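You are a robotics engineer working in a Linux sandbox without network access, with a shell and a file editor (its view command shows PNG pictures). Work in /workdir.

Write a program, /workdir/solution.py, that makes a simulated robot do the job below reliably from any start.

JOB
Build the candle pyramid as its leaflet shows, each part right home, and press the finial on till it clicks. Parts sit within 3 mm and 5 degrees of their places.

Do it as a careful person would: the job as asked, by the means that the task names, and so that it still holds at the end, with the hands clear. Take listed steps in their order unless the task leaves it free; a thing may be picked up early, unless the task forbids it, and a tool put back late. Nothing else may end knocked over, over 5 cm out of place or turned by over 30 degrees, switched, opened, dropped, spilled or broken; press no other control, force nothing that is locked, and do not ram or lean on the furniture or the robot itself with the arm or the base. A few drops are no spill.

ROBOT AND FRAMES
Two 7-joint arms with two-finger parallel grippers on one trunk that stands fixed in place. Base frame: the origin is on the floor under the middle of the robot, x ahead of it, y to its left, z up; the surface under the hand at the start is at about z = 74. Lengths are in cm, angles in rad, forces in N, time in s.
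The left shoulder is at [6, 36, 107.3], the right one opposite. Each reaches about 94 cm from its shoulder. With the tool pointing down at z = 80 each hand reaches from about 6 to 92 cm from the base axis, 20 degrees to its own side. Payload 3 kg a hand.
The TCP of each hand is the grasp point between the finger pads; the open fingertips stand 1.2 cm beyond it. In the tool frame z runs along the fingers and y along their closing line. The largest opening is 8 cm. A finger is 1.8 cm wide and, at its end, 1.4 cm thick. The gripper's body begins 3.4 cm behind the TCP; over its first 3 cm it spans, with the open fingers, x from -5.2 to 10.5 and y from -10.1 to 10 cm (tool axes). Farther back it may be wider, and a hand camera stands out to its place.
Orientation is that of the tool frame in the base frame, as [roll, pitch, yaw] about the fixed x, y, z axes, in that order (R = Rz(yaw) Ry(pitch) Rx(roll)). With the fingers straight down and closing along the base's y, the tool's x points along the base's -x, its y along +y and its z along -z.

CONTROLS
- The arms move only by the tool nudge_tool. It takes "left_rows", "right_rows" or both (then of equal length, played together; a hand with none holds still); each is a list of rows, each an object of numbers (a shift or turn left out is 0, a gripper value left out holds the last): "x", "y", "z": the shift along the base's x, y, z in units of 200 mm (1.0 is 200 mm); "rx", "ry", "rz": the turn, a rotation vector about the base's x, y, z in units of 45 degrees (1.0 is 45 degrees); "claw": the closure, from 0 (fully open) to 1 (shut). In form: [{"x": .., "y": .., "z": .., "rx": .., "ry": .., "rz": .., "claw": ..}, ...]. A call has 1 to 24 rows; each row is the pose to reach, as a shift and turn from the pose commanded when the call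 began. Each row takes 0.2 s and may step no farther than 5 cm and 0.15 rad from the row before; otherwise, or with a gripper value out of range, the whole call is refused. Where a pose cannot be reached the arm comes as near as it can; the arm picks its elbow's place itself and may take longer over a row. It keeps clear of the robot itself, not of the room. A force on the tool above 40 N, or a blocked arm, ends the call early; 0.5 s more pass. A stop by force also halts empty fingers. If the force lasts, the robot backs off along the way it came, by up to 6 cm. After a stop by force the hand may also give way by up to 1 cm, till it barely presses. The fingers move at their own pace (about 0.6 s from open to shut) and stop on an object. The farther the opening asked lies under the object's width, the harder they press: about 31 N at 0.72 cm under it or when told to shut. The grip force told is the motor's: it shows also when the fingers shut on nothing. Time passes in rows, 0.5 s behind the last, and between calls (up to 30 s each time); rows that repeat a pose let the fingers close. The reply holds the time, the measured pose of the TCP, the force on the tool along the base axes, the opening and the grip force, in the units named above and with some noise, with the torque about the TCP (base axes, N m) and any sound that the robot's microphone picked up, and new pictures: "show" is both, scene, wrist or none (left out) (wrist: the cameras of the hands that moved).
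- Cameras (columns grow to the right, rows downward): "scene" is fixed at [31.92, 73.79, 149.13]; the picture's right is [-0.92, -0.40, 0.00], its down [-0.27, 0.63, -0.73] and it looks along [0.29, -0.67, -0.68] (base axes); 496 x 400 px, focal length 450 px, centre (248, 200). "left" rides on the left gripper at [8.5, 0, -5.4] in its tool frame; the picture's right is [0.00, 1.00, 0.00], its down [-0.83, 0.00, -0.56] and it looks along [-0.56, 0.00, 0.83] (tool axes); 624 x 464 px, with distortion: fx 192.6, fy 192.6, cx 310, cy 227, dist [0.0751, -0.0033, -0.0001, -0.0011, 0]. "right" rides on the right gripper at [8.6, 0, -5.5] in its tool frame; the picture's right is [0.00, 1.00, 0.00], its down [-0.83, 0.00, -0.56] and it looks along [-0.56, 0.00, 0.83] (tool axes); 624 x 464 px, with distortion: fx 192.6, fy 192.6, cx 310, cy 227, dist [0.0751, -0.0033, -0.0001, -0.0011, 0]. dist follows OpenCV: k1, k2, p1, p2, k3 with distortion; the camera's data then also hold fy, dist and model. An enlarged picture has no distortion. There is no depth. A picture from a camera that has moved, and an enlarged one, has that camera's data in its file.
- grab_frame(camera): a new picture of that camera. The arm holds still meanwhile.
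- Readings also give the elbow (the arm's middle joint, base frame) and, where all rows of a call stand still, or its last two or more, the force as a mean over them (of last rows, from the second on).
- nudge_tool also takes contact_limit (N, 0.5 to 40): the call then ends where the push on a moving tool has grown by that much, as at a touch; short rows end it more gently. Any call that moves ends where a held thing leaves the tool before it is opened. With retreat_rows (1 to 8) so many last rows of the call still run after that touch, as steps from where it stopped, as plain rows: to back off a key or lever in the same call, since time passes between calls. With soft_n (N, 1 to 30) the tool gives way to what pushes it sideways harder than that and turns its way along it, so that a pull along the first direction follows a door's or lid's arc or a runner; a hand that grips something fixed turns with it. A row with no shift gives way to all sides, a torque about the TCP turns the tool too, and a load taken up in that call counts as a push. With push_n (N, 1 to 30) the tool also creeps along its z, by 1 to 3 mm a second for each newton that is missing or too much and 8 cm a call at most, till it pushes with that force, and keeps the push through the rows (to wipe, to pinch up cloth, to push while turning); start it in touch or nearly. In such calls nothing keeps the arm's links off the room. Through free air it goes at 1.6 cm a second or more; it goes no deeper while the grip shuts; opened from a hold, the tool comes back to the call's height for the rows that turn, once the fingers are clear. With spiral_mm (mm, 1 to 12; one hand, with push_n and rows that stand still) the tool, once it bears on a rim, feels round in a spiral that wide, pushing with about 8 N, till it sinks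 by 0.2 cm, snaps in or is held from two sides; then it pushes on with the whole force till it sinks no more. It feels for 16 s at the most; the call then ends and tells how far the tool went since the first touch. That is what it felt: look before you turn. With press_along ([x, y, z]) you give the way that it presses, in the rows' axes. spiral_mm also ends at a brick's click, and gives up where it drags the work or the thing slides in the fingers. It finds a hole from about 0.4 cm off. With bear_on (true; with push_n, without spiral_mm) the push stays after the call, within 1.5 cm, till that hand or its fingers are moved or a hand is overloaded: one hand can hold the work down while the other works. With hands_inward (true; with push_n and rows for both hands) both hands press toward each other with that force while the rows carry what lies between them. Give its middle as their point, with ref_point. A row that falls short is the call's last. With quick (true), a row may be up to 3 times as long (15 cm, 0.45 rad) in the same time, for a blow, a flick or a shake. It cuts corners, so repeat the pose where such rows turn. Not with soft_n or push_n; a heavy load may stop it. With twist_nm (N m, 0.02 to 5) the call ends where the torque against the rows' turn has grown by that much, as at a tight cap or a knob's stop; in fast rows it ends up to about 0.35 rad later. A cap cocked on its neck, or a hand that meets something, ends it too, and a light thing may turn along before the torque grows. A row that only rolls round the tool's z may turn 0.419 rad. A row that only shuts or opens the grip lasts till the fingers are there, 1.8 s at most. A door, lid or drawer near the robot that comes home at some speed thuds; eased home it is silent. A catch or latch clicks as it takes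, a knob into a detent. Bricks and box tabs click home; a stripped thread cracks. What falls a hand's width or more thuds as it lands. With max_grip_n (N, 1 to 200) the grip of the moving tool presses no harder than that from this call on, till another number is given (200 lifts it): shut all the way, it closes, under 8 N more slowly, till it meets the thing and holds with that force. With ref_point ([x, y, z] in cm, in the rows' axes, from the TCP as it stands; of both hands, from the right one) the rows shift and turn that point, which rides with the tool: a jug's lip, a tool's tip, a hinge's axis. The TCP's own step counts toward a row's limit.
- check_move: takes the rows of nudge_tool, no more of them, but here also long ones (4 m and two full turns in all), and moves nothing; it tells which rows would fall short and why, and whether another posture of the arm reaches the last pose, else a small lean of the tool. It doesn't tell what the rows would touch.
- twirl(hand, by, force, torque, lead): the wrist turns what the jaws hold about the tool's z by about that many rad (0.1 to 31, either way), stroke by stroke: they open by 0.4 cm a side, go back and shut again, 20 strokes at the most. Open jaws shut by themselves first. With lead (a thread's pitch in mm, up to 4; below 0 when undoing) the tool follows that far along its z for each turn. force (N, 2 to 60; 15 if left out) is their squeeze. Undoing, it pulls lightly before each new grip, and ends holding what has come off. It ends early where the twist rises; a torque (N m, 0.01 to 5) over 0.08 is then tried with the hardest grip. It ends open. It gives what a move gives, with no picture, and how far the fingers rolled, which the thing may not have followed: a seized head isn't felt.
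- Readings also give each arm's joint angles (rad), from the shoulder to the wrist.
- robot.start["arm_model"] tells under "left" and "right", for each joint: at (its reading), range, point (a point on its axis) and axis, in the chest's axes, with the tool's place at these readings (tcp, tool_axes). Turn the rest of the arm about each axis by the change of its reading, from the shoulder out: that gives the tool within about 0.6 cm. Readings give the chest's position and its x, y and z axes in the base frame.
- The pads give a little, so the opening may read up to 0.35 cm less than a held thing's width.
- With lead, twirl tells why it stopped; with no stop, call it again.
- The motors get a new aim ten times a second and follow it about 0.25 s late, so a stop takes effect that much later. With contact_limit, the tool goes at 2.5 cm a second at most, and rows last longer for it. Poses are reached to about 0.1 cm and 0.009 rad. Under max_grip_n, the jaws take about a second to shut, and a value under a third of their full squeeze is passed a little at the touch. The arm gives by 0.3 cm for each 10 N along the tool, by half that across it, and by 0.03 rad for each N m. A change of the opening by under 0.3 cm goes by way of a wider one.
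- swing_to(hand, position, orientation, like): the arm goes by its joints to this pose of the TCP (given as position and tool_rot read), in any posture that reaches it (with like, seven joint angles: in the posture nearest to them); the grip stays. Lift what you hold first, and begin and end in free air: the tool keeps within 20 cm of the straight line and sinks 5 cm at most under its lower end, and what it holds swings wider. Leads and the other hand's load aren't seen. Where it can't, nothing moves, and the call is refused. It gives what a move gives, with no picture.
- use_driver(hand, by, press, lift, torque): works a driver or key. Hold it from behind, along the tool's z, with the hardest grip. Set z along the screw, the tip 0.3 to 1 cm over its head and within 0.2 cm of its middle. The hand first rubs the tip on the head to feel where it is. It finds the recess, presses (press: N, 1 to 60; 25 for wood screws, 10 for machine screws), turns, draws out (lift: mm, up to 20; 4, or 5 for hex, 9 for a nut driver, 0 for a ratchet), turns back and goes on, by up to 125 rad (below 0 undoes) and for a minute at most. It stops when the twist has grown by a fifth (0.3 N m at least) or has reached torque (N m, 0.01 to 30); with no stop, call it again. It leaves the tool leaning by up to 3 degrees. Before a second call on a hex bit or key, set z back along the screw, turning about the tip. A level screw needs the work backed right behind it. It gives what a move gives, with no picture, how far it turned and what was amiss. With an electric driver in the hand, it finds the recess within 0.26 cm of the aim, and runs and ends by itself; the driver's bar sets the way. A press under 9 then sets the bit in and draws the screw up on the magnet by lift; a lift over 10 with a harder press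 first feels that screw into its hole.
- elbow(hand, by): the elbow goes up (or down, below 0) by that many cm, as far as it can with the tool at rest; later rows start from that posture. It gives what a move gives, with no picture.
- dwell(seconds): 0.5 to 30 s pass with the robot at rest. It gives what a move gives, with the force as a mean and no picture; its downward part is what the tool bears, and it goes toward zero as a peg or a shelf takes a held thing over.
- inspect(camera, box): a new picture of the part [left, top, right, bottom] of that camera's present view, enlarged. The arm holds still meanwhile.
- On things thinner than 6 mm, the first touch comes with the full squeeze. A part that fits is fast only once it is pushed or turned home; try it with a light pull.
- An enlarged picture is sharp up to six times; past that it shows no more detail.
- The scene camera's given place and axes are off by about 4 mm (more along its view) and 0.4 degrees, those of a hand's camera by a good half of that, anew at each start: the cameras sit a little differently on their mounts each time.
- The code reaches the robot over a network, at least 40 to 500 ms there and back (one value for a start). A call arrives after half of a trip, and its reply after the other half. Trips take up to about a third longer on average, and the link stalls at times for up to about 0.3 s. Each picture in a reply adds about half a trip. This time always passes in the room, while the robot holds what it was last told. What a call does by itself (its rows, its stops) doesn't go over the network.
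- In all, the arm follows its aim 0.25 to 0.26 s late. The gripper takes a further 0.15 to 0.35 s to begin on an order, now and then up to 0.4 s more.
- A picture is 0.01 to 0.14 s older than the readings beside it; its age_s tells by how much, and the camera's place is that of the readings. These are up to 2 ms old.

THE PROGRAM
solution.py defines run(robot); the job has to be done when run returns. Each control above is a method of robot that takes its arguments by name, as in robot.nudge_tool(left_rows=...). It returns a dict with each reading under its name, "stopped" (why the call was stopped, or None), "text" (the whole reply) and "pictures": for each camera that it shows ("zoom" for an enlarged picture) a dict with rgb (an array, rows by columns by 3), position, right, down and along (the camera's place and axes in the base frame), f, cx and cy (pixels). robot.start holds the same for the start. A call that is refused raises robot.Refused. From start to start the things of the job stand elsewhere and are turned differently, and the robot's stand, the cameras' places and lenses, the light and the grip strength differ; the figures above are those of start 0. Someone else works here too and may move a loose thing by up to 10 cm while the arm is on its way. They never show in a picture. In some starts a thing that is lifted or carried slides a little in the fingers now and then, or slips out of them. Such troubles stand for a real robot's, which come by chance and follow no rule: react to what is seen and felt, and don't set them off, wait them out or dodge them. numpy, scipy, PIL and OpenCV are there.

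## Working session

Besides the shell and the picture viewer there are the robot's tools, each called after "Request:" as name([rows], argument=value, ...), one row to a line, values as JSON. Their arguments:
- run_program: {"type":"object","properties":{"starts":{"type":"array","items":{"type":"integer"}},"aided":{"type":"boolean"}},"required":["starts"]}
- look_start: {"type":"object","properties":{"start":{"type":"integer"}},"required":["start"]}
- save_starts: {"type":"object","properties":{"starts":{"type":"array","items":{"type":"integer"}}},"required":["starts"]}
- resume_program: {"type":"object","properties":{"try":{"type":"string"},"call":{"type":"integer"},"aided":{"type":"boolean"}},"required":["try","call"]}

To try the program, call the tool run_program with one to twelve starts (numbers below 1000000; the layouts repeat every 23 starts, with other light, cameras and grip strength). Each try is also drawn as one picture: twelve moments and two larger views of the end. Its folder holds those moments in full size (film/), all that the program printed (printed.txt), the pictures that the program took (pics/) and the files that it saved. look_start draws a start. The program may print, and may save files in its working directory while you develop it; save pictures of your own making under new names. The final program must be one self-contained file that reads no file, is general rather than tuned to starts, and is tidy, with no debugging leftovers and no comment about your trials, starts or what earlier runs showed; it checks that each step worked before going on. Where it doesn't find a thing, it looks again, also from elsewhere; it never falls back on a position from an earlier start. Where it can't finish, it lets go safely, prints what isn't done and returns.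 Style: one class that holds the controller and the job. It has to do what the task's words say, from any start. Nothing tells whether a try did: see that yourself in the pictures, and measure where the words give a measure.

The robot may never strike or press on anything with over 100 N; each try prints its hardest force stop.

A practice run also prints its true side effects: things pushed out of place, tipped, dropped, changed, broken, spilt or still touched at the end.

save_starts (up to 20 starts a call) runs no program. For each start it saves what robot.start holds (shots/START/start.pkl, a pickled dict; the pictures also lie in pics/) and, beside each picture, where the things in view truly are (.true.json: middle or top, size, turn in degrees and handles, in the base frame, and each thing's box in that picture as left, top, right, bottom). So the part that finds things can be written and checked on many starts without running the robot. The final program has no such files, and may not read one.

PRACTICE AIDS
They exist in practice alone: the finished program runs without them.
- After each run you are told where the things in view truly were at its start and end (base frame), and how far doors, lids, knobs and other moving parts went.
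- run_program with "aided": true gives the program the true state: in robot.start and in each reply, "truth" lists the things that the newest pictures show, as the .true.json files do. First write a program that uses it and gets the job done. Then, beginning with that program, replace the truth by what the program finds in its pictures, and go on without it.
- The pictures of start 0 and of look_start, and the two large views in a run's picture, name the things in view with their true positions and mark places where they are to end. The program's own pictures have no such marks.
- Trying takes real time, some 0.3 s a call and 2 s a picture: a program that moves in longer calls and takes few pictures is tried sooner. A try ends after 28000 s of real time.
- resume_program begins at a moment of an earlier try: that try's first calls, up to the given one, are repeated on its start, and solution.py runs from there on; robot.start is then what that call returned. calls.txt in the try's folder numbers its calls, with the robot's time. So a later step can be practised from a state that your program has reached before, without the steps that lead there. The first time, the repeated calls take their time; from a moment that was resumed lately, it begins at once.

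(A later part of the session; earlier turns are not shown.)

```bash
cd /workdir && cat src/50_arms.py src/60_plans.py
```

```text
# ---------------------------------------------------------------- the hands and the arms
FINGER = make_shape(prism(STEEL, [(0, 1.2), (0, -.5), (.9, -2.2), (.9, -3.4), (2.5, -3.4), (2.5, -2.2), (1.5, -.5),
                                  (1.5, 1.2)], -.9, .9, ACROSS_X, .33))
PALM = make_shape(
    prism(STEEL, [(-1.8, -3.4), (-2.3, -10.5), (2.3, -10.5), (1.8, -3.4)], -10.3, 10.3, ACROSS_Y, .6),
    prism(STEEL, [(-1.8, -3.5), (-3.2, -9), (-3.2, -11.3), (3.2, -11.3), (3.2, -9), (1.8, -3.5)], -6, 6, ACROSS_Y, .6))
FITTINGS = make_shape(
    block(STEEL, (-5.2, -2), (-1.7, 1.7), (-8.2, -4.4), step=.6),
    prism(STEEL, [(2.5, -9), (2.5, -10.5), (8, -9.2), (11.1, -6.9), (9.2, -4.8), (7.3, -6.1)], -1.3, 1.3, ACROSS_Y, .6),
    prism(STEEL, circle(4.6, 16), -16, -11.2, step=.8), prism(STEEL, circle(5.5, 16), -26, -16, step=1.5),
    block(STEEL, (-2.5, 2.5), (-9.5, 9.5), (-15.5, -11), step=1))
HAND_BALLS = np.array([(0, 0, -2), (0, -5, -7), (0, 5, -7), (6, 0, -7), (0, 0, -15), (0, 0, -23)], float)
FOREARM_BALLS = np.array([(-.5, 0), (4, 0), (8, 0), (8, 7), (6, 14), (2, 20), (0, 27), (0, 35)])    # inward, back
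BALL, LINK = 7.0, 6.2   # the radius of these balls against the other arm, and against things
FULL_OPENING = 8.0
CAMERA, CAMERA_PITCH = np.array([8.5, 0, -5.4]), 0.98    # its place on the hand, and its dip with the fingers down


def skin(shape, spacing):
    """Points about that far apart on a shape's surface, those on its creases first."""
    points = np.vstack([shape.edges[shape.crease > 0, 0], shape.faces[:, 0]])
    return points[np.unique(np.floor(points / spacing), axis=0, return_index=True)[1]].astype(np.float32)


FINGER_SKIN = np.vstack([FINGER.hull, skin(FINGER, 0.6)])
BODY_SKIN = np.vstack([PALM.hull, FITTINGS.hull, skin(PALM, 1.2), skin(FITTINGS, 1.2)])


def finger_places(opening):
    return [spin(angle) @ pose((0, opening / 2, 0)) for angle in (0, np.pi)]


def finger_skin(opening):
    return np.vstack([moved(place, FINGER_SKIN) for place in finger_places(opening)])


def hand_bodies(tool, opening):
    return [(FINGER, tool @ place) for place in finger_places(opening - 0.1)] + [(PALM, tool), (FITTINGS, tool)]


def pointing(position, yaw=0.0, tilt=0.0):
    """A tool pose with the fingers down, tilted ahead (camera low) and then turned about the vertical."""
    return pose(position, (0, 0, yaw)) @ pose(turn=(0, np.pi - tilt, 0))


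def frame(position, axes):
    place = pose(position)
    place[:3, :3] = Rotation.from_matrix(np.transpose(axes)).as_matrix()
    return place


def tool_pose(name, reply):
    return pose(reply[f'{name}_position'], Rotation.from_euler('xyz', reply[f'{name}_tool_rot']).as_rotvec())


def camera_pose(picture):
    return frame(picture['position'], [picture[axis] for axis in ('right', 'down', 'along')])


def make_arm(name, start):
    """An arm's kinematic model in the base frame and its camera, yet to be calibrated."""
    model, chest = start['arm_model'][name], frame(start['chest position'], start['chest axes'])
    axes, (low, high) = unit(model['axis']) @ chest[:3, :3].T, np.transpose(model['range'])
    margins = np.array([.08, .08, .08, .08, .08, .08, .25])
    picture = start['pictures'][name]
    lens = Record(f=picture['f'], centre=np.array([picture['cx'], picture['cy']]), dist=picture['dist'],
                  size=np.array(np.shape(picture['rgb'])[1::-1]),
                  mount=inverse(tool_pose(name, start)) @ camera_pose(picture))
    return Record(name=name, side=1 if name == 'left' else -1, at=np.array(model['at']), axes=axes,
                  points=moved(chest, np.array(model['point'])), crosses=np.cross(np.eye(3), axes[:, None]),
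                  home=chest @ frame(model['tcp'], model['tool_axes']),
                  low=np.maximum(low + margins, [-9, -9, -9, 0.62, -2.3, 0.2, -9]),
                  high=np.minimum(high - margins, [9, 9, 9, 9, 2.3, 9, 9]),
                  lens=lens, correction=np.eye(4), shift=np.zeros(3), bias=np.zeros(3), tone=None,
                  play=np.zeros(3), load=None, grip=None, failures=[])


def arm_chain(arm, joints):
    """The tool's poses, and each joint's points and axes, for rows of joint angles."""
    turn, shift = np.tile(np.eye(3), (len(joints), 1, 1)), 0
    points, axes = np.empty((2, len(joints), 7, 3))
    for k, angle in enumerate((joints - arm.at).T[..., None, None]):
        points[:, k], axes[:, k] = turn @ arm.points[k] + shift, turn @ arm.axes[k]
        cross = arm.crosses[k]
        turn = turn @ (np.eye(3) + np.sin(angle) * cross + (1 - np.cos(angle)) * (cross @ cross))
        shift = points[:, k] - turn @ arm.points[k]
    tools = np.tile(np.eye(4), (len(joints), 1, 1))
    tools[:, :3, :3], tools[:, :3, 3] = turn, shift
    return tools @ arm.home, points, axes


def arm_balls(arm, joints):
    """Centres of the balls that cover the forearm and the wrist."""
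    _, points, axes = arm_chain(arm, joints)
    wrist, inward, along = points[:, 5], -arm.side * axes[:, 5], axes[:, 4]
    back = along * np.sign(((points[:, 3] - wrist) * along).sum(1, keepdims=True))
    return wrist[:, None] + FOREARM_BALLS @ np.stack([inward, back], 1)


def spread_over(tools, points):
    """Points given in the tool frame, for each of the tool poses."""
    return points @ tools[:, :3, :3].transpose(0, 2, 1) + tools[:, None, :3, 3]


def solve_arm(arm, targets):
    """Joint angles with the elbow up for each tool pose, and their strain (infinite where out of reach)."""
    joints = np.tile(arm.at * [1, 1, 0, 1, 0, 1, 1], (len(targets), 1))
    middle, ease = (arm.low + arm.high) / 2, np.array([1, 1, .6, 1, 1, 1, 3])
    for attempt in range(16):
        tools, points, axes = arm_chain(arm, joints)
        twist = np.cross(tools[:, :3, :3], targets[:, :3, :3], axis=1).sum(2)
        error = np.c_[(targets[:, :3, 3] - tools[:, :3, 3]) / 40, twist / 2]
        if attempt == 0:
            match = (tools[:, :3, :2] * targets[:, :3, :2]).sum((1, 2))
            joints[:, 6] += np.arctan2((twist * axes[:, 6]).sum(1), match)
            continue
        rates = np.concatenate([np.cross(axes, tools[:, None, :3, 3] - points) / 40, axes], 2)
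        pull = -joints * [0, 0, .15, 0, .1, 0, 0] * (attempt < 12)
        eased = rates * ease[:, None]
        wanted = error - np.einsum('njk,nj->nk', rates, pull)
        step = pull + (eased @ np.linalg.solve(rates.transpose(0, 2, 1) @ eased + 0.004 * np.eye(6),
                                               wanted[..., None]))[..., 0]
        joints += step / np.maximum(1, np.abs(step).max(1, keepdims=True) / 0.5)
        joints[:, :6] = np.clip(joints[:, :6], arm.low[:6], arm.high[:6])
    joints[:, 6] = middle[6] + wrapped(joints[:, 6] - middle[6])
    margin = np.minimum(joints - arm.low, arm.high - joints)
    crossed = np.maximum(0, -arm.side * points[:, 5, 1] - 8)
    strain = np.square(np.maximum(0, 1 - margin / 0.4)).sum(1) + 0.2 * joints[:, 4] ** 2 + (crossed / 14) ** 2
    return joints, np.where((length(error) < 0.004) & (margin.min(1) >= 0) & (crossed < 28), strain, np.inf)


def within_reach(arm, tools):
    """The tool poses, with those that are too far away drawn in towards the shoulder."""
    tools, far = tools.copy(), np.arange(len(tools))
    for _ in range(10):
        joints, strain = solve_arm(arm, tools[far])
        far = far[np.isinf(strain) & (joints[:, 3] < arm.low[3] + 0.15)]
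        if not len(far):
            break
        tools[far, :2, 3] -= 1.5 * unit(tools[far, :2, 3] - arm.points[1, :2])
    return tools


# ---------------------------------------------------------------- the leaflet's steps, grips and routes
LEANS = np.radians([0, *np.outer([6, 12, 18, 24, 30, 38, 46, 55, 65, 77, 90], [1, -1]).flat])
PAD_SPOTS = [((0, 0, .35), 0), ((0, 0, .75), .4), ((.4, 0, .8), 3), ((-.4, 0, .8), 3)]    # with the cost of each
ROUND = [(spin(k * np.pi / 12), 0) for k in range(24)]
ENDS = [(np.eye(4), 0), (spin(np.pi), 0)]
FLIPPED = [(pose((0, 0, 13.69), (0, np.pi, 0)) @ turn, .01) for turn, _ in ROUND]
# The jaws roll a vane's square stem flat if it is off by little; beyond that they may wedge it or roll it over.
STEM = pose((0, 0, .575))
ROLLED = [(STEM @ pose(turn=(angle, 0, 0)) @ inverse(STEM), 20 * angle ** 2 if abs(angle) < .4 else 7)
          for angle in np.radians([0, *np.outer([4, 9, 15, 21, 30, 40], [1, -1]).flat])]
SLIDES = np.array([np.eye(4)] + [pose((x, 0, z), (0, swing, 0)) for x, z, swing in itertools.product(
    np.linspace(-1.2, 1.2, 9), np.linspace(-.9, .9, 7), np.linspace(-.42, .42, 13))])
ALIKE = 0.05                    # the highest cost of an aspect for a part in a rack or a seat
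SKEWS = (.45, -.45, .85, -.85)  # by how much (rad) the closing jaws may swing a lying vane round
ON_TIP = pose(turn=(0, 1.25, 0))    # stood on its tip like this and let go, a vane falls face up
ON_RIM = pose(turn=(0, .3, 0))      # stood on its foot's rim like this and let go, a figure rocks upright
RACK_GRIP = Record(tool=pointing((0, 10, 2.6)), width=2.4, cost=0)
VANE_TRAY.opening, VANE_TRAY.aspects = 4.0, np.array([
    pose((x, 10, 0), (0, 0, yaw)) @ pose((0, -10, 0)) for x in np.linspace(-13, 13, 11) for yaw in (0, np.pi)])


def make_step(kind, number, carrier, seats, depth, holds, opening, aspects=ROUND, lean=0.0, rolls=(0,)):
    """Adds to a kind of part: its step's number in the leaflet; its seats on its carrier and how deep it sinks in
    there; its holds as (x, z, width), the best first; the jaws' opening for it; the motions that leave it alike
    to the jaws, each with a cost; the best lean of the tool, and its rolls about the part's x axis."""
    vars(kind).update(number=number, carrier=carrier, seats=seats, depth=depth, holds=holds, opening=opening, lean=lean,
                      rolls=rolls, grips=None, aspects=np.array([aspect for aspect, _ in aspects]),
                      aspect_costs=np.array([cost for _, cost in aspects]))
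    return kind


STEPS = [
    make_step(TURNTABLE, 2, BASE, [pose((0, 0, BASE_TOP + .19))], 2.8, [(0, 13.55, 1.2), (0, 11, 1.2), (0, 8, 1.2)], 3.2),
    make_step(TREE, 3, TURNTABLE, PEGS[:1], 1.12, [(0, 1.58, 2.98)], 4.2, lean=.52),
    make_step(TOADSTOOL, 3, TURNTABLE, PEGS[1:2], 1.12, [(0, 3.25, 2.89), (0, 1.1, 2.2)], 4.2, lean=.52),
    make_step(ACORN, 3, TURNTABLE, PEGS[2:], 1.12, [(0, 2.45, 2.76)], 4.1, lean=.52),
    make_step(CANDLE, 4, BASE, [pose(cup) @ pose((0, 0, .2)) for cup in CUPS], 1.4,
              [(0, 4.4, 1.39), (0, 5.2, 1.39), (0, 3.6, 1.39)], 3),
    make_step(PILLAR, 5, BASE, [pose((x, 0, BASE_TOP - 1.34)) for x in (-7.8, 7.8)], 1.34,
              [(0, 11.5, 1.77), (0, 7.5, 1.79)], 3.4, ROUND + FLIPPED),
    make_step(BAR, 6, BASE, [pose((0, 0, BASE_TOP + 11.01))], 3.3, [(4, .69, 2.4), (5, .69, 2.4), (4, 1.38, 2.4)], 3.8,
              ENDS),
    make_step(HUB, 7, TURNTABLE, [pose((0, 0, SHAFT_TOP))], 2.9, [(0, .9, 5.79)], 7.4),
    make_step(VANE, 8, HUB, SOCKETS, 1.29, [(2.1, .575, 1.16)], 2.3, ROLLED, rolls=np.arange(4) * np.pi / 2),
    make_step(FINIAL, 9, HUB, [pose((0, 0, HUB_TOP))], 1.1, [(0, 2.1, 2.2), (0, 1.7, 2.2)], 3.5)]


def cost_of(choice):
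    return choice.cost


def is_round(kind):
    """Whether the part may sit on its seat turned any way about its axis."""
    return len(kind.aspects) >= len(ROUND)


def grips_of(kind):
    """The tool's poses in the part's frame at which only the pads touch it, the best first."""
    if kind.grips is None:
        points, kind.grips = skin(kind.shape, 0.3), []
        for (rank, (x, z, width)), roll, yaw, lean, (spot, cost) in itertools.product(
                enumerate(kind.holds), kind.rolls, (0,) if is_round(kind) else (0, np.pi), LEANS, PAD_SPOTS):
            tool = pose((x, 0, z), (roll, 0, 0)) @ pointing((0, 0, 0), yaw, lean) @ inverse(pose(spot))
            local = moved(inverse(tool), points)
            if (all(shape_distance(FINGER, moved(inverse(p), local)).min() > -0.1 for p in finger_places(width))
                    and all(shape_distance(shape, local).min() > 0.25 for shape in (PALM, FITTINGS))):
                cost += 0.8 * rank + 1.5 * abs(lean - kind.lean) + 1.6 * bool(roll)
                kind.grips.append(Record(tool=tool, width=width, cost=cost))
        kind.grips.sort(key=cost_of)
    return kind.grips


def make_room(heights):
    """The heights that fingers and palm keep above at three grades of ease, and those for travel and the arm."""
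    def widened(radius, margin):
        return cv2.dilate(heights, disc(radius)) + margin

    wide = arm = heights
    for inner in np.arange(0, LINK, 0.5):
        wide = cv2.dilate(wide, disc(0.5))
        arm = np.maximum(arm, wide + np.float32(np.sqrt(LINK ** 2 - inner ** 2)))
    return Record(fingers=[widened(.25, -.25), widened(.5, -.05), widened(1, .15)], travel=widened(3, 2.5),
                  body=[widened(.75, .3), widened(1.25, .6), widened(2.25, 1)], arm=[arm, cv2.dilate(arm, disc(2)) + 1])


def headroom(heights, points):
    return (points[..., 2] - height_at(heights, points)).min(-1)


def ease_of(maps, tools, points):
    """How many of the maps the points keep above, for each tool pose."""
    grades = np.zeros(len(tools), int)
    for first in range(0, len(tools), 200):
        spread = spread_over(tools[first:first + 200].astype(np.float32), points)
        cells = cells_of(spread)
        grades[first:first + 200] = sum((spread[..., 2] > heights[cells]).all(1) for heights in maps)
    return grades


def reach_costs(arms, room, tools, opening):
    """For each arm, the cost of coming down on each of the tool poses from above."""
    shape, tools = tools.shape[:-2], tools.reshape(-1, 4, 4)
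    costs = np.full((len(arms), len(tools)), np.inf)
    index = np.flatnonzero((tools[:, 2, 2] < 0.1) & (np.abs(tools[:, 2, 1]) < 0.55))
    ease = ease_of(room.fingers, tools[index], np.float32(finger_skin(opening)))
    index, ease = index[ease > 0], ease[ease > 0]
    ease = np.minimum(ease, ease_of(room.body, tools[index], BODY_SKIN))
    index, ease = index[ease > 0], ease[ease > 0]
    for k, arm in enumerate(arms if len(index) else ()):
        joints, strain = solve_arm(arm, tools[index])
        high = np.isfinite(strain) & (joints[:, 3] < 1.2)
        strain[high] = np.maximum(strain[high], solve_arm(arm, pose(7 * UP) @ tools[index[high]])[1])
        balls = arm_balls(arm, joints)
        free = sum(headroom(heights, balls) > 0 for heights in room.arm)
        costs[k, index] = strain + np.array([0, 4, 1.2, 0])[ease] + np.array([np.inf, 3, 0])[free]
        for failed in arm.failures:
            costs[k] += 3 * np.exp(-length(tools[:, :3, 3] - failed[:3, 3]) / 3 - turn_between(tools, failed) / 0.6)
    return costs.reshape(len(arms), *shape)


def opening_for(kind, skew):
    return kind.opening + 3 * abs(skew)


def handling(arms, room, kind, places, grips, most=np.inf, skew=0.0):
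    """By arm, pose of the part and grip: the least cost of having the hand there, turned by the skew about the
    vertical, and the aspect that gives it, out of those that cost the most or less."""
    index = np.flatnonzero(kind.aspect_costs <= most)
    tools = np.array(places)[:, None, None] @ kind.aspects[index, None] @ np.array([grip.tool for grip in grips])
    tools[..., :3, :3] = spin(skew)[:3, :3] @ tools[..., :3, :3]
    costs = reach_costs(arms, room, tools, opening_for(kind, skew)) + kind.aspect_costs[index, None]
    return costs.min(2), index[costs.argmin(2)]


def free_skews(kind, place, heights):
    """The skews through which a lying part can swing about its hold without meeting anything."""
    pivot, points = moved(place, np.array([kind.holds[0][0], 0, kind.holds[0][1]])), moved(place, skin(kind.shape, 0.5))
    return [skew for skew in SKEWS
            if all(headroom(heights, pivot + moved(spin(share * skew), points - pivot)) > -0.4 for share in (0.5, 1))]


def lies_on(thing, tray):
    return shape_distance(tray.kind.shape, moved(inverse(tray.place) @ thing.place, thing.kind.shape.hull)).min() < 0.2


def is_wedged(arm):
    """Whether the jaws hold a vane's stem by its edges."""
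    return arm.load.kind is VANE and arm.opening > VANE.holds[0][2] + 0.12


def places_in_jaws(arm):
    """The poses into which the held part may have slid and swung between the pads, the expected one first; the
    jaws may also have rolled a vane either way."""
    places = [arm.load.place]
    if arm.load.kind is VANE:
        _, y, z = arm.tool[:3, 1] @ places[0][:3, :3]
        nearest = wrapped(np.arctan2(z, y) + np.pi / 4 * is_wedged(arm), np.pi / 2)
        places = [places[0] @ STEM @ pose(turn=(nearest + k * np.pi / 2, 0, 0)) @ inverse(STEM) for k in (0, -1, 1)]
    return (arm.tool @ SLIDES[:, None] @ inverse(arm.tool) @ places).reshape(-1, 4, 4)


def resting_places(thing, heights, table, centre):
    """Poses in which the part can be laid down on open spots that are neither near the centre nor behind it."""
    kind, level = thing.kind, cv2.morphologyEx(heights, cv2.MORPH_GRADIENT, np.ones((3, 3))) < 0.1
    level &= table & (heights < heights.min() + TRAY_TOP + 0.3)
    space = MAP_CELL * cv2.distanceTransform(np.uint8(level), cv2.DIST_L2, 5)
    space[length(np.minimum(MAP_SPOTS - centre[:2], (0, np.inf))) < 18] = 0
    spots, places = MAP_SPOTS[::5, ::5].reshape(-1, 2), []
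    rests = kind.rests[kind is PILLAR or kind is VANE:]
    if kind is VANE and thing.place[2, 2] < -0.5:
        rests.append(ON_TIP)
    if kind.number == TREE.number and thing.place[2, 2] < 0.9:
        rests.append(ON_RIM)
    for rest in rests:
        for k in range(1 if is_round(kind) and abs(rest[2, 2]) > 0.99 else 8):
            attitude = spin(k * np.pi / 4) @ rest @ pose(-kind.shape.middle)
            points = moved(attitude, np.vstack([kind.shape.hull[::4], skin(kind.shape, 1.5)]))
            gaps = height_at(space, spots[:, None] + points[:, :2]).min(1) - 3 * (rest is ON_TIP)
            scores = np.where(gaps > 1, np.minimum(gaps, 5), -np.inf)
            for i in {np.argmax(scores - 0.12 * length(spots - (60, y))) for y in (30, 0, -30) if gaps.max() > 1}:
                height = height_at(heights, spots[i]) - moved(attitude, kind.shape.hull)[:, 2].min()
                places.append(shifted(attitude, (*spots[i], height)))
    return places


def righted(kind, place):
    """The pose in which a part ends when it is let go at the place; a figure on its foot's rim rocks upright."""
    if kind.number != TREE.number or place[2, 2] < 0.9:
        return place
    return raised(levelled(place), moved(place, kind.shape.hull)[:, 2].min() - place[2, 3])


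def all_balls(arm, tools, joints):
    """Centres of the balls that cover the hand and the arm, for each tool pose."""
    return np.concatenate([spread_over(tools, HAND_BALLS), arm_balls(arm, joints)], 1)


def ball_gaps(balls, others):
    """For each set of balls, its gap to the other balls."""
    return length(balls[:, :, None] - others.reshape(-1, 3)).min((1, 2)) - 2 * BALL


def routes(arm, target, points, room, low):
    """Ways from the tool's pose to above the target, straight and bowed, that keep its points over the things."""
    start, share = arm.tool, np.linspace(0, 1, 30)
    ends = solve_arm(arm, np.array([start, target]))[0]
    ends[0, 6] = arm.joints[6] + wrapped(ends[0, 6] - arm.joints[6])
    tools = arm_chain(arm, ends[0] + share[:, None] * (ends[1] - ends[0]))[0]
    errors = turn_of(np.array([start @ inverse(tools[0]), target @ inverse(tools[-1])]))
    tools[:, :3, :3] = Rotation.from_rotvec(np.c_[1 - share, share] @ errors).as_matrix() @ tools[:, :3, :3]
    way = target[:3, 3] - start[:3, 3]
    for bow in (0, .2, -.2, .4, -.4, .6, -.6):
        path = tools.copy()
        path[:, :3, 3] = start[:3, 3] + np.outer(share, way) + np.outer(np.sin(np.pi * share), bow * np.cross(UP, way))
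        if low:
            path[:-1, 2, 3] = min(start[2, 3], target[2, 3])
        needed = path[:, 2, 3] - np.minimum(headroom(room.travel, spread_over(path, points)) - 2 * (not low), 0)
        needed[1:-1] = np.max([needed[:-2], needed[1:-1], needed[2:]], 0)
        path[:, 2, 3] = np.minimum(np.maximum.accumulate(needed), np.maximum.accumulate(needed[::-1])[::-1])
        yield within_reach(arm, path)


def paced(path, pace):
    """Poses along a path, each at most the pace (cm) and an eighth of a radian from the one before."""
    spans = np.maximum(length(np.diff(path[:, :3, 3], axis=0)) / pace, turn_between(path[1:], path[:-1]) / 0.125)
    times = np.r_[0, np.cumsum(spans + 1e-6)]
    steps = np.linspace(0, times[-1], int(times[-1]) + 2)[1:]
    poses = np.tile(np.eye(4), (len(steps), 1, 1))
    poses[:, :3, :3] = Slerp(times, Rotation.from_matrix(path[:, :3, :3]))(steps).as_matrix()
    poses[:, :3, 3] = np.transpose([np.interp(steps, times, path[:, k, 3]) for k in range(3)])
    return poses


def viewpoints(point, distances, elevations):
    """Tool poses from which the hand's camera sees the point clear of the fingers."""
    tools = []
    for distance, elevation, azimuth, (dip, swerve) in itertools.product(
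            distances, np.radians(elevations), np.arange(16) * np.pi / 8, [(.2, 0), (.5, 0), (.25, .5), (.25, -.5)]):
        tool = pointing(point + distance * polar(np.cos(elevation), azimuth, np.sin(elevation)),
                        azimuth + np.pi + swerve, CAMERA_PITCH + dip - elevation)
        tools.append(tool @ pose(-CAMERA))
    return np.array(tools)


def nearest_alike(kind, place, expected):
    """Of the poses in which the thing looks as it does at the place, the one nearest to the expected one."""
    turn = heading(inverse(place) @ expected)
    return place @ spin(turn - wrapped(turn, kind.period)) if kind.period else place


def seated_pose(kind, seat, place):
    """The pose on the seat for a part that is now at the place; a round one keeps its spin."""
    if not is_round(kind):
        return seat
    return shifted(levelled(place, seat[:3, 2]), seat[:3, 3] - place[:3, 3])
```

```bash
cd /workdir && cat src/80_builder.py src/82_survey.py
```

```text
# ---------------------------------------------------------------- the controller and the job
# How far a fit may shift (cm) and turn (rad) a thing.
FLAT, LOOSE = (1, 1, .05, .003, .003, .1), (.5, .5, .2, .1, .1, .2)
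SEATED, HELD = (.2, .2, .05, .015, .015, .06), (.3, .1, .3, .03, .15, .03)
FOUND, SURE = 0.3, 0.55     # the score of a fit that counts, and of one that needs no second search
HIDDEN = 0.5                # the share of one full view below which a thing counts as hidden
EASY, HANDY = 11, 6         # the cost of a move, and of taking a part, that needs no alternative
REGRIP, AWKWARD = 6, 7      # the cost of laying a part down on the way, and of a grip that does not suit its lie
TURNING = 2.5               # the cost of turning the turntable
DRAW = 3.8                  # how far (cm) the vanes' tray may be drawn nearer
MOST_MOVES, MOST_SETBACKS, MOST_TURNS = 120, 14, 2
TOUCH = 5                   # the force (N) that ends a careful move
SQUEEZE = 0.55              # by how much (cm) the opening asked of the jaws lies under a held part's width


class Builder:
    """Moves the arms, keeps track of the things on the table and builds the pyramid."""

    def __init__(self, robot):
        self.robot = robot
        self.arms = [make_arm(name, robot.start) for name in ('left', 'right')]
        self.things, self.surveys, self.moves, self.turns = [], 0, 0, 0
        self.calibrated = self.drawn = self.clicked = False
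        self.ground, self.table = TABLE_HEIGHT, np.ones(MAP_SHAPE, bool)
        self.clutter = np.full(MAP_SHAPE, TABLE_HEIGHT + 20, np.float32)
        self.read(robot.start)

    # ------------------------------------------------------------ what is known
    def other(self, arm):
        return self.arms[arm is self.arms[0]]

    def all_of(self, *kinds):
        return [thing for thing in self.things if any(thing.kind is kind for kind in kinds)]

    def loose(self, *kinds):
        return [thing for thing in self.all_of(*kinds) if thing.seat is None]

    def riders(self, carrier):
        return [thing for thing in self.things if thing.kind.carrier is carrier.kind and thing.seat is not None]

    def carrier(self, kind):
        return self.all_of(kind.carrier)[0]

    def holder(self, thing):
        return next((arm for arm in self.arms if arm.load is thing), None)

    def centre(self):
        return self.all_of(BASE)[0].place[:3, 3]

    def bodies(self, *without):
        return [(thing.kind.shape, thing.place) for thing in self.things if not any(thing is w for w in without)]

    def heights(self, *without):
        """The height map of all that isn't held."""
        return np.maximum(self.clutter, height_map(self.bodies(*without, *[a.load for a in self.arms]), self.ground))

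    def room(self, *without):
        return make_room(self.heights(*without))

    # ------------------------------------------------------------ moving
    def read(self, reply):
        for sound in re.findall('snap|click|pop', reply.get('text', '').partition('heard:')[2]):
            self.clicked = sound != 'pop'
        for arm in self.arms:
            arm.reading = tool_pose(arm.name, reply)
            arm.tool = shifted(arm.reading, arm.bias + arm.shift)
            arm.joints, arm.opening = np.array(reply[f'{arm.name}_joint angles']), reply[f'{arm.name}_width']
            arm.slack = reply[f'{arm.name}_gripper_force'] < 3 or arm.opening < 0.3
            if arm.load:
                arm.load.place = arm.tool @ inverse(arm.grip.tool)
        return reply

    def command(self, arm, steps, opening=None, **options):
        """One call with rows of a shift (cm) and a turn (rad) each; notices when a held part comes loose."""
        claw = {} if opening is None else {'claw': 1 - opening / FULL_OPENING}
        steps = steps / np.repeat([20, np.pi / 4], 3)
        rows = [dict(zip(('x', 'y', 'z', 'rx', 'ry', 'rz'), step), **claw) for step in steps.tolist()]
        reply = self.read(self.robot.nudge_tool(**{f'{arm.name}_rows': rows}, **options))
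        for hand in self.arms:
            if hand.load and (hand.slack or 'left the tool' in str(reply['stopped'])):
                self.secure(hand)
        return reply

    def secure(self, arm):
        """Shuts the jaws further on a part that has come loose in them, if it is still there."""
        thing, arm.load = arm.load, None
        self.stay(arm, 2, max(arm.opening - SQUEEZE, 0))
        if arm.slack:
            self.forget(thing)
            raise RuntimeError(f'the {thing.kind.name} slipped out of the fingers')
        arm.load = thing

    def stay(self, arm, rows, opening=None, **options):
        return self.command(arm, np.zeros((rows, 6)), opening, **options)

    def nudge(self, arm, poses, opening=None, **options):
        """Leads the tool through the poses in one call. The arm lands a little off at random, so only half of
        its last small miss is made up for."""
        steps = np.c_[poses[:, :3, 3] - arm.tool[:3, 3] + arm.play, turn_of(poses @ inverse(arm.tool))]
        reply = self.command(arm, steps, opening, **options)
        miss = arm.tool[:3, 3] - poses[-1, :3, 3]
        arm.play = 0.5 * miss * (length(miss) < 0.2 and not reply['stopped'])
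        return reply

    def follow(self, arm, poses, opening=None, **options):
        """Leads the tool through any number of poses; tells whether a touch that was asked for ended the move."""
        skip = 1
        while len(poses):
            poses = np.concatenate([paced(np.array([arm.tool, poses[0]]), 4.5), poses[1:]])
            rows = poses[:24]
            if self.nudge(arm, rows, opening, **options)['stopped']:
                if 'contact_limit' in options:
                    return True
                raise RuntimeError(f'the {arm.name} arm was stopped on its way')
            misses = length(rows[:, :3, 3] - arm.tool[:3, 3]) + 10 * turn_between(rows, arm.tool)
            if misses[-1] < 2.5:
                poses = poses[24:]
            elif skip > 4:
                raise RuntimeError(f'the {arm.name} arm fell short of its aim')
            else:
                poses, skip = poses[min(misses.argmin() + 1 + skip, len(poses) - 1):], 2 * skip
        return False

    def move(self, arm, target, pace, opening=None, **options):
        return self.follow(arm, paced(np.array([arm.tool, target]), pace), opening, **options)

    def feel(self, arm, target, pace=0.5):
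        """Moves the tool towards the target till it touches something; tells how far (cm) it stays short."""
        self.move(arm, target, pace, contact_limit=TOUCH)
        return length(arm.tool[:3, 3] - target[:3, 3])

    def balls(self, arm):
        return all_balls(arm, arm.tool[None], arm.joints[None])

    def travel(self, arm, target, opening=None, ask_way=True):
        """Takes the tool over the things to the target, or to as near above it as leaves room all round."""
        room, other = self.room(), self.other(arm)
        points = np.vstack([finger_skin(max(arm.opening, opening or 0)), BODY_SKIN])
        if arm.load:
            points = np.vstack([points, moved(inverse(arm.grip.tool), skin(arm.load.kind.shape, 0.8))])
        ways = []
        for path in routes(arm, target, points, room, low=bool(arm.load)):
            joints, strain = solve_arm(arm, path)
            balls = all_balls(arm, path, joints)
            gaps = ball_gaps(balls, self.balls(other))
            blocked = gaps.min() < min(1.5, gaps[0] - 0.5)
            cost = length(np.diff(path[:, :3, 3], axis=0)).sum() / 15 + np.minimum(strain, 30).mean() + 4 * blocked
            cost += np.sum(headroom(room.arm[1], balls[:, len(HAND_BALLS):]) < 0)
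            cost += np.sum(headroom(room.travel, spread_over(path, points)) < -1)
            if arm.load:
                spots = path[:, :3, 3]
                cost += np.mean(spots[:, 2]) / 3 + 8 * np.mean(~height_at(self.table, spots))
                cost += 8 * np.mean(length((spots - self.centre())[:, :2]) < 13)
            ways.append(Record(cost=cost, path=path, blocked=blocked))
        way = min(ways, key=cost_of)
        if way.blocked and ask_way:
            self.park(other)
            return self.travel(arm, target, opening, False)
        self.follow(arm, paced(np.concatenate([[arm.tool], way.path]), 2.6 if arm.load else 3.5), opening)
        self.straighten(arm, headroom(room.travel, moved(arm.tool, points)))

    def straighten(self, arm, clearance):
        """Brings the arm back to the posture that its moves are planned for, if it has strayed from it."""
        (joints,), (strain,) = solve_arm(arm, arm.reading[None])
        stray = np.abs(joints - arm.joints)[:3].max()
        if strain < np.inf and stray > 0.3:
            if clearance > 4 + 6 * stray and not arm.load:
                self.read(self.robot.swing_to(
                    hand=arm.name, position=arm.reading[:3, 3].tolist(), like=joints.tolist(),
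                    orientation=Rotation.from_matrix(arm.reading[:3, :3]).as_euler('xyz').tolist()))
            else:
                self.read(self.robot.elbow(hand=arm.name, by=30))

    def park(self, arm):
        self.travel(arm, pointing((46, 42 * arm.side, self.ground + 32)), ask_way=False)

    # ------------------------------------------------------------ looking
    def snap(self, arm, point, radius):
        """An enlarged picture of the ball round the point from the arm's camera."""
        lens = arm.lens
        local = moved(inverse(arm.tool @ lens.mount), point)
        depth = max(local[2], 1)
        rays = np.clip(local[:2] / depth + np.outer([-1, 1], lens.size / lens.size[1] * radius / depth), -1.6, 1.6)
        squares = np.square(rays.mean(0)).sum()
        corners = lens.centre + lens.f * rays * (1 + lens.dist[0] * squares + lens.dist[1] * squares ** 2)
        half = np.maximum(np.ptp(corners, axis=0), lens.size / 6) / 2
        box = np.clip(corners.mean(0), 20, lens.size - 20) + np.outer([-1, 1], half)
        reply = self.robot.inspect(camera=arm.name, box=np.clip(box, 0, lens.size).astype(int).ravel().tolist())
        picture = reply['pictures']['zoom']
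        view = Record(arm=arm, reading=arm.reading, given=camera_pose(picture), f=picture['f'],
                      centre=np.array([picture['cx'], picture['cy']]), codes=None, ridges=None, surface=None,
                      image=cv2.GaussianBlur(np.uint8(picture['rgb']), (0, 0), 0.8),
                      hands=[body for a in self.arms for body in hand_bodies(a.tool, a.opening)])
        view.place = shifted(view.given @ arm.correction, arm.shift)
        mark_known([view], [])
        return view

    def snap_both(self, point, radius):
        return [self.snap(arm, point, radius) for arm in self.arms]

    def sound(self, point):
        """A picture from above the point that also holds, from a second one beside it, the heights that it shows."""
        arm = self.arms[bool(point[1] < 0)]
        self.travel(arm, pointing((*point[:2], self.ground + 26)))
        view = self.snap(arm, point, 16)
        self.move(arm, shifted(arm.tool, (0, -5 * arm.side, 0)), 2.5)
        view.surface = surface_heights(view, self.snap(arm, point, 16), self.ground)
        return view

    def overview(self):
        """Pictures of the whole table from above; each survey takes them from other places."""
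        views, swerve = [], (0, -0.9, 0.9)[self.surveys % 3]
        self.surveys += 1
        for arm in self.arms:
            for x, y in (54, 16), (80, 14), (78, 42), (54, 46):
                spot = np.array([x + 3 * swerve, y * arm.side - 4 * swerve, self.ground])
                self.travel(arm, pointing(spot + 33 * UP, swerve * arm.side), None if arm.load else FULL_OPENING)
                views.append(self.snap(arm, spot + 3 * UP, 22))
        return views

    def side_views(self, height, radius):
        """Pictures from four sides of the ball at that height over the base."""
        point = self.centre() + height * UP
        views, eyes = [], [point + UP]
        for arm in self.arms * 2:
            self.take_post(arm, point, eyes, self.balls(self.other(arm)))
            views.append(self.snap(arm, point, radius))
            eyes.append(views[-1].place[:3, 3])
        return views

    def take_post(self, arm, point, eyes, keep_off, sights=np.zeros((0, 3)), bodies=()):
        """Brings the arm's camera to where it sees the point across the other eyes' lines of sight, with little
        of the sights hidden by the bodies, and stays clear of the balls; tells whether there is such a place."""
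        room, points = self.room(), np.vstack([finger_skin(FULL_OPENING), BODY_SKIN])
        tools = np.concatenate([[arm.tool], viewpoints(point, (25, 34, 44), (20, 34, 50))])
        joints, costs = solve_arm(arm, tools)
        balls, cameras = all_balls(arm, tools, joints), tools @ arm.lens.mount
        gaps, lines = ball_gaps(balls, keep_off), point - cameras[:, :3, 3]
        rays = np.einsum('ni,nij->nj', unit(lines), cameras[:, :3, :3])
        costs += 4 * ((unit(lines) @ unit(point - np.array(eyes)).T) ** 4).sum(1) + length(lines) / 15
        costs += 3 * np.square(np.maximum(0, 1 - gaps / 14)) + 0.25 * np.abs(joints - arm.joints).max(1)
        costs[1:] += 0.7
        costs[(gaps < 3) | (rays[:, 2] < 0.72) | (rays[:, 1] > 0.1) | (rays[:, 1] < -0.55)
              | (headroom(room.travel, spread_over(tools, points)) < 0)
              | (headroom(room.arm[1], balls[:, len(HAND_BALLS):]) < 0)] = np.inf
        best, least = None, np.inf
        for k in np.argsort(costs)[:40]:
            if costs[k] < least:
                cost = costs[k] + 5 * hidden(sights, cameras[k, :3, 3], bodies).sum() / max(len(sights), 1)
                best, least = (k, cost) if cost < least else (best, least)
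        if best:
            self.travel(arm, tools[best], FULL_OPENING)
        return best is not None

    # ------------------------------------------------------------ surveying the table
    def floor(self, without=None):
        """The height map of the low things on which others may rest."""
        low = [(t.kind.shape, t.place) for t in self.all_of(BASE, CANDLE_TRAY, VANE_TRAY, TURNTABLE) if t is not without]
        return cv2.erode(height_map(low, self.ground, self.ground + 3.3), disc(0.3))

    def free_fit(self, kind, start, views, others):
        """A fit of a thing that is neither held nor seated; all but the parts stand flat on the table."""
        spreads = LOOSE if kind.carrier else FLAT
        if spreads is FLAT:
            start = pose((*start[:2, 3], self.ground), heading(start) * UP)
        return judged_fit(kind.shape, start, views, others, spreads, reach=0.4 + 0.03 * kind.shape.radius)

    def adopt(self, kind, starts, views):
        """Takes the starts that fit the views well as things of that kind, as many as are missing."""
        fits = [self.free_fit(kind, start, views, self.bodies()) for start in starts]
        for fit in sorted(fits, key=lambda f: -f.score):
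            if fit.score > FOUND and self.missing(kind) and not coincides(kind.shape, fit.place, self.bodies()):
                self.things.append(Record(kind=kind, place=fit.place, seat=None, aside=False))

    def missing(self, kind):
        return kind.count - len(self.all_of(kind))

    def search(self, kind, views, area):
        """Looks for the missing things of a kind: in their rack first, then all over the area."""
        self.adopt(kind, self.slot_places(kind), views)
        if self.missing(kind):
            mark_known(views, self.bodies())
            count = self.missing(kind)
            if kind.material == FELT:
                starts = tray_guesses(kind, views, self.ground, self.table)
            else:
                starts = guesses(kind, views, self.floor(), area, 9 + 3 * count)[:2 + 2 * count]
            self.adopt(kind, starts, views)

    def take_stock(self, views):
        """Finds the things that are missing in the views, and maps whatever else lies on the table."""
        for kind in VANE_TRAY, CANDLE_TRAY, LEAFLET, TURNTABLE:
            if self.missing(kind):
                self.search(kind, views, self.table)
        mark_known(views, self.bodies())
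        unknown = np.uint8(clutter_map(views, self.ground, self.table) > self.ground + 0.3)
        heaps = cv2.morphologyEx(unknown, cv2.MORPH_OPEN, disc(4.5))
        area = cv2.dilate(np.uint8(self.table), np.ones((41, 41))) > heaps
        for kind in CANDLE, PILLAR, BAR, VANE, HUB, TREE, TOADSTOOL, ACORN, FINIAL:
            if self.missing(kind):
                self.search(kind, views, area)
        mark_known(views, self.bodies())
        self.clutter = clutter_map(views, self.ground, self.table)

    def first_look(self, views):
        """Finds the table and the base, and calibrates the cameras on the base: from afar, then from near."""
        for arm in self.arms:
            arm.tone = table_tone([view for view in views if view.arm is arm])
        self.things, self.table = [], table_cells(views, self.ground)
        self.search(BASE, views, self.table)
        if self.missing(BASE):
            raise RuntimeError('the base is not in sight')
        base = self.things[0]
        base.place = calibrate(self.arms, views, base.place)
        self.take_stock(views)
        views += self.side_views(3, 11)
        base.place = calibrate(self.arms, views, base.place)
        self.ground, self.calibrated = base.place[2, 3], True
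        for arm in self.arms:
            self.stay(arm, 1)

    def find_base(self, views):
        """Finds the base again, wherever it now stands with all that sits on it."""
        base = self.all_of(BASE)[0]
        if not self.refit(base, views):
            mark_known(views, [])
            fits = [self.free_fit(BASE, start, views, [])
                    for start in guesses(BASE, views, height_map([], self.ground), self.table, 12)[:4]]
            fit = max(fits, key=lambda f: f.score, default=None)
            if not fit or fit.score < FOUND / 2:
                raise RuntimeError('the base is not in sight')
            self.relocate(base, nearest_alike(BASE, fit.place, base.place))

    def review(self, things, views):
        """Measures the things anew, forgets those that are gone and notes which parts sit home."""
        for thing in things:
            if not self.refit(thing, views):
                self.forget(thing)
            elif thing.kind.carrier:
                self.note_seat(thing, 1 if thing.seat is None else 2)

    def survey(self):
        """Looks the table over and brings all that is known up to date; where a part lies close to an unknown
        thing, it also takes that thing's heights."""
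        views = self.overview()
        if not self.calibrated:
            self.first_look(views)
        self.find_base(views)
        if self.riders(self.all_of(BASE)[0]):
            views += self.side_views(9, 12)
        self.review([thing for thing in self.in_order()[1:] if not self.holder(thing)], views)
        self.take_stock(views)
        for thing in self.in_order():
            if thing.kind.carrier and thing.seat is None and not self.holder(thing):
                self.note_seat(thing)
        near, sounded = cv2.dilate(self.clutter, np.ones((81, 81))), []
        for point in [moved(thing.place, thing.kind.shape.middle) for thing in self.loose(*STEPS)]:
            if height_at(near, point) > self.ground + 4 and all(length(point - other) > 9 for other in sounded):
                sounded.append(point)
                views.append(self.sound(point))
        if sounded:
            mark_known(views, self.bodies())
            self.clutter = clutter_map(views, self.ground, self.table)

    # ------------------------------------------------------------ keeping track
    def in_order(self):
        return [thing for kind in (BASE, CANDLE_TRAY, VANE_TRAY, LEAFLET, *STEPS) for thing in self.all_of(kind)]

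    def forget(self, thing):
        self.things = [t for t in self.things if t is not thing]
        for rider in self.riders(thing):
            rider.seat = None

    def relocate(self, thing, place):
        """Notes a new pose of a thing and of all that sits on it."""
        for rider in self.riders(thing):
            self.relocate(rider, place @ inverse(thing.place) @ rider.place)
        thing.place = place
        arm = self.holder(thing)
        if arm:
            arm.grip = Record(tool=inverse(place) @ arm.tool, width=arm.grip.width, cost=0)

    def find_spin(self, thing, views):
        """Finds how far the turntable or the hub has spun, by its pegs or sockets and the parts on them, from
        the views that show them all; in doubt it has not spun."""
        key = moved(thing.place, thing.kind.key.edges[:, 0])
        views = [view for view in views if in_picture(view, pixels_of(view, key)[0]).all()]
        riders = [rider for rider in self.riders(thing) if length(rider.kind.seats[0][:2, 3]) > 0]
        angles = np.linspace(-0.5, 0.5, 181) * (2 * np.pi if riders else thing.kind.period)
        turns = np.array([thing.place @ spin(angle) @ inverse(thing.place) for angle in angles])
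        mark_known(views, [], [(arm.load.kind.shape, arm.load.place) for arm in self.arms if arm.load])
        scores = likeness(thing.kind.key, turns @ thing.place, views, 0.12) + 0.01
        scores += sum(likeness(rider.kind.shape, turns @ rider.place, views, 0.3) for rider in riders)
        best = np.argmax(scores * (1 + 0.2 * np.exp(-np.square(angles / 0.15))))
        for body in thing, *riders:
            body.place = turns[best] @ body.place

    def second_guesses(self, thing, views, lost):
        """Other likely poses of a thing: between the pads, near its last pose or, if lost, lying close by."""
        kind, arm = thing.kind, self.holder(thing)
        mark_known(views, self.bodies(thing))
        if arm:
            places = places_in_jaws(arm)
            return places[distinct(kind, places, likeness(kind.shape, places, views, 0.25, 70), 3)]
        starts = polished(kind, np.array([thing.place] * 5), views, 1.2)[:2]
        if lost and kind.carrier:
            near = length(MAP_SPOTS - moved(thing.place, kind.mark)[:2]) < 6
            starts = guesses(kind, views, self.floor(thing), near, 8)[:2] + starts
        return [start for start in starts if not coincides(kind.shape, start, self.bodies(thing))]

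    def refit(self, thing, views, about=None):
        """Measures a thing anew near its last pose; tells whether it is there, as a seated one is while hidden."""
        def fitted(start):
            if arm:
                return judged_fit(kind.shape, start, views, others, HELD, arm.tool)
            if thing.seat is not None:
                return judged_fit(kind.shape, start, views, others, SEATED, thing.place if about is None else about)
            return self.free_fit(kind, start, views, others)

        kind, arm = thing.kind, self.holder(thing)
        if thing.seat is not None and kind.key:
            self.find_spin(thing, views)
        others = self.bodies(thing)
        fit = fitted(places_in_jaws(arm)[0] if arm else thing.place)
        if fit.score < (SURE if kind.carrier else FOUND) and thing.seat is None:
            for start in self.second_guesses(thing, views, fit.score < FOUND):
                second = fitted(start)
                fit = second if second.score > fit.score + 0.05 else fit
        if fit.score > (FOUND if thing.seat is None and not arm else FOUND / 2):
            self.relocate(thing, nearest_alike(kind, fit.place, thing.place))
            return True
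        return thing.seat is not None and fit.shown < HIDDEN

    def must_refit(self, thing, views, about=None):
        if not self.refit(thing, views, about):
            raise RuntimeError(f'the {thing.kind.name} is not where it was expected')

    def note_seat(self, thing, leniency=1.0):
        """Notes whether a part sits right home, and on which seat."""
        kind, thing.seat = thing.kind, None
        if not any(carrier.kind is BASE or carrier.seat is not None for carrier in self.all_of(kind.carrier)):
            return
        if kind is FINIAL and not self.clicked:
            return
        for seat in self.free_seats(kind):
            homes = self.carrier(kind).place @ kind.seats[seat] @ kind.aspects[kind.aspect_costs <= ALIKE]
            home = homes[turn_between(homes, thing.place).argmin()]
            turn = angle_between(home[:3, 2], thing.place[:3, 2]) if is_round(kind) else turn_between(home, thing.place)
            off = moved(thing.place - home, kind.shape.middle * is_round(kind))
            if length(off / (0.4, 0.4, 0.25)) < leniency and turn < 0.11 * leniency:
                thing.seat = seat
                if kind is not VANE:
                    self.relocate(thing, seated_pose(kind, home, thing.place))
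```

```bash
cd /workdir && cat src/84_moves.py
```

```text
    # ------------------------------------------------------------ choosing the next move
    def free_seats(self, kind):
        return [seat for seat in range(len(kind.seats)) if all(thing.seat != seat for thing in self.all_of(kind))]

    def seat_places(self, kind):
        return [self.carrier(kind).place @ kind.seats[seat] for seat in self.free_seats(kind)]

    def slot_places(self, kind):
        return [tray.place @ slot for tray in self.all_of(kind.tray) for slot in kind.slots]

    def stands_fast(self, thing):
        """Whether the part sits in a seat or a rack, where the jaws must not turn it."""
        return thing.seat is not None or any(length((slot - thing.place)[:3, 3]) < 0.6
                                             for slot in self.slot_places(thing.kind))

    def takings(self, thing, heights):
        """The part's grips in batches, each with the cost, aspect and skew of taking it by arm and grip."""
        kind, holder, fast = thing.kind, self.holder(thing), self.stands_fast(thing)
        if holder:
            costs = np.where([[arm is holder] for arm in self.arms], 0, np.inf)
            yield Record(grips=[holder.grip], costs=costs, aspects=np.zeros((2, 1), int), skews=np.zeros((2, 1)))
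            return
        own = height_map([(kind.shape, thing.place)], 0)
        if np.sum((own > 0) & (heights > own + 1)) > 40:
            return
        room = make_room(heights)
        ways = [Record(cost=0, room=room, most=ALIKE if fast else np.inf, skew=0.0)]
        if kind is VANE and not fast:
            around = make_room(np.maximum(heights, own))
            ways += [Record(cost=AWKWARD * np.sqrt(abs(skew)), room=around, most=np.inf, skew=skew)
                     for skew in free_skews(kind, thing.place, heights)]
        for first in range(0, len(grips_of(kind)), 8):
            grips = grips_of(kind)[first:first + 8]
            costs = np.full((2, len(grips)), np.inf)
            aspects, skews = np.zeros(costs.shape, int), np.zeros(costs.shape)
            for way in ways:
                if costs.min() > way.cost + 2:
                    cost, aspect = (a[:, 0] for a in handling(self.arms, way.room, kind, [thing.place], grips, way.most, way.skew))
                    better = cost + way.cost < costs
                    costs[better], aspects[better], skews[better] = cost[better] + way.cost, aspect[better], way.skew
            yield Record(grips=grips, costs=costs + [grip.cost for grip in grips], aspects=aspects, skews=skews)

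    def take_cost(self, thing, without=(), extra=()):
        """The cost of taking the part, were some things gone and some bodies added."""
        cost = np.inf
        for batch in self.takings(thing, np.maximum(self.heights(thing, *without), height_map(extra, self.ground))):
            cost = min(cost, batch.costs.min())
            if cost < max(HANDY, batch.grips[-1].cost):
                break
        return cost

    def best_move(self, thing, heights, places, onward=0.0, seats=None):
        """The cheapest arm and grip to take the part to one of the places, each with the cost that is still to
        come there; a held part keeps its grip."""
        kind, room, best = thing.kind, make_room(heights), Record(cost=np.inf)
        for batch in self.takings(thing, heights) if len(places) else ():
            if batch.costs.min() < best.cost:
                puts, put = handling(self.arms, room, kind, places, batch.grips, 0 if seats else np.inf)
                costs = batch.costs[:, None] + puts + np.reshape(onward, (-1, 1))
                a, p, g = np.unravel_index(costs.argmin(), costs.shape)
                if costs[a, p, g] < best.cost:
                    best = Record(cost=costs[a, p, g], thing=thing, arm=self.arms[a], grip=batch.grips[g],
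                                  aspect=kind.aspects[batch.aspects[a, g]], skew=batch.skews[a, g],
                                  rest=places[p], goal=places[p] @ kind.aspects[put[a, p, g]], seat=seats and seats[p])
            if batch.grips[-1].cost + 1.5 > best.cost:
                break
        return best

    def move_home(self, thing):
        kind, arm = thing.kind, self.holder(thing)
        places = [] if arm and is_wedged(arm) else self.seat_places(kind)
        return Record(**vars(self.best_move(thing, self.heights(thing), places, seats=self.free_seats(kind))), aside=False)

    def move_aside(self, thing, due=False):
        """A move to an open spot; for a part that is due, to where another grip can take it home."""
        kind, heights = thing.kind, self.heights(thing)
        room, places = make_room(heights), resting_places(thing, heights, self.table, self.centre())
        if not places:
            return Record(cost=np.inf)
        grips = [grip for grip in grips_of(kind) if grip.cost < 3.5]
        places, ends = np.array(places), np.array([righted(kind, place) for place in places])
        rocking = turn_between(ends, places)
        puts = handling(self.arms, room, kind, places, grips)[0]
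        regrips = handling(self.arms, room, kind, ends, grips)[0] if rocking.max() > 0.1 else puts
        regrips = regrips + [grip.cost for grip in grips]
        onward = np.array([[3 * abs(grip.tool[2, 0]) for grip in grips]])
        if due:
            onward = handling(self.arms, room, kind, self.seat_places(kind), grips, 0)[0].min(1)
        on_tip = (places[:, 2, 0] < -0.7) & (kind is VANE)
        for _ in range(3):
            values = REGRIP + AWKWARD * rocking + (regrips + onward[:, None]).min((0, 2))
            values[on_tip] = values[~on_tip].min() + 2 * AWKWARD
            onward = np.minimum(onward, (puts + values[:, None]).min(1))
        return Record(**vars(self.best_move(thing, heights, places, values)), aside=not due)

    def move_on(self, things):
        """The cheapest move that brings one of the parts home or, if that is hard, to where it is gripped anew."""
        best = Record(cost=np.inf)
        for plan, thing in itertools.product((self.move_home, lambda t: self.move_aside(t, due=True)), things):
            if best.cost > EASY and self.take_cost(thing) < best.cost:
                best = min(best, plan(thing), key=cost_of)
        return best

    def shoving(self, thing, grip, places, onward):
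        """The cheapest arm and aspect to lead a thing through the places with that grip."""
        tools = places[::5, None] @ thing.kind.aspects @ grip.tool
        costs = onward + reach_costs(self.arms, self.room(thing), tools, thing.kind.opening).max(1)
        a, k = np.unravel_index(costs.argmin(), costs.shape)
        return Record(cost=costs[a, k], thing=thing, arm=self.arms[a], grip=grip, aspect=thing.kind.aspects[k],
                      skew=0.0, places=places)

    def turning(self, figures):
        """The turn of the turntable by its shaft that best helps one of the figures home."""
        thing, best = self.all_of(TURNTABLE)[0], Record(cost=np.inf)
        for angle in np.radians([45, -45, 90, -90, 135, -135]):
            places = np.array([thing.place @ spin(share * angle) for share in np.linspace(0, 1, 26)])
            self.relocate(thing, places[-1])
            onward = self.move_on(figures).cost + TURNING + 0.2 * abs(angle)
            self.relocate(thing, places[0])
            best = min(best, self.shoving(thing, grips_of(TURNTABLE)[0], places, onward), key=cost_of)
        return best

    def drawing(self, things):
        """The move that draws the vanes' tray nearer by its rack, if one of the parts is on it; it is made once."""
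        for tray in self.all_of(VANE_TRAY):
            if not self.drawn and any(lies_on(thing, tray) for thing in things):
                way = -DRAW * np.sign(tray.place[0, 0]) * tray.place[:3, 0]
                places = np.array([shifted(tray.place, share * way) for share in np.linspace(0, 1, 16)])
                return self.shoving(tray, RACK_GRIP, places, AWKWARD)
        return Record(cost=np.inf)

    def clearing(self, thing):
        """A move that takes away one of the parts that shut this one in."""
        if self.take_cost(thing) < np.inf:
            return Record(cost=np.inf)
        middle, number = moved(thing.place, thing.kind.shape.middle), thing.kind.number
        near = [t for t in self.all_of(*STEPS) if t is not thing and (t.seat is None or t.kind.number == number)]
        near = sorted(near, key=lambda t: length((moved(t.place, t.kind.shape.hull) - middle)[:, :2]).min())[:8]
        for count in 1, 2, 3:
            for blockers in itertools.combinations(near[:9 - count], count):
                if self.take_cost(thing, blockers) < np.inf:
                    return min(map(self.move_aside, blockers), key=cost_of)
        return Record(cost=np.inf)

    def next_move(self, kinds):
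        """The next move towards seating a part of those kinds; the parts nearest to the pyramid go first, and
        a part that the seated one would shut in is taken out of the way before."""
        def distance(thing):
            return length((moved(thing.place, thing.kind.mark) - self.centre())[:2])

        held = [arm.load for arm in self.arms if arm.load]
        things = held or sorted(self.loose(*kinds), key=distance)
        if not things:
            raise RuntimeError(f'no {kinds[0].name} is in sight')
        if held and (held[0].aside or held[0].kind.number != kinds[0].number):
            return self.move_aside(held[0])
        best = self.move_on(things)
        if held:
            return best
        if best.cost > HANDY and kinds[0].number == TREE.number and self.turns < MOST_TURNS:
            turning = self.turning(things)
            if turning.cost < best.cost:
                return turning
        if best.cost == np.inf:
            return min(self.drawing(things), *map(self.clearing, things), key=cost_of)
        loose = self.loose(*STEPS)
        for thing in loose if best.seat is not None else ():
            if thing is not best.thing and not thing.aside and distance(thing) < 30:
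                later = self.take_cost(thing, loose, [(best.thing.kind.shape, best.goal)])
                if later > HANDY and later > self.take_cost(thing, loose) + 2:
                    clearing = min(self.move_aside(thing), self.clearing(thing), key=cost_of)
                    if clearing.cost < np.inf:
                        return clearing
        return best
```

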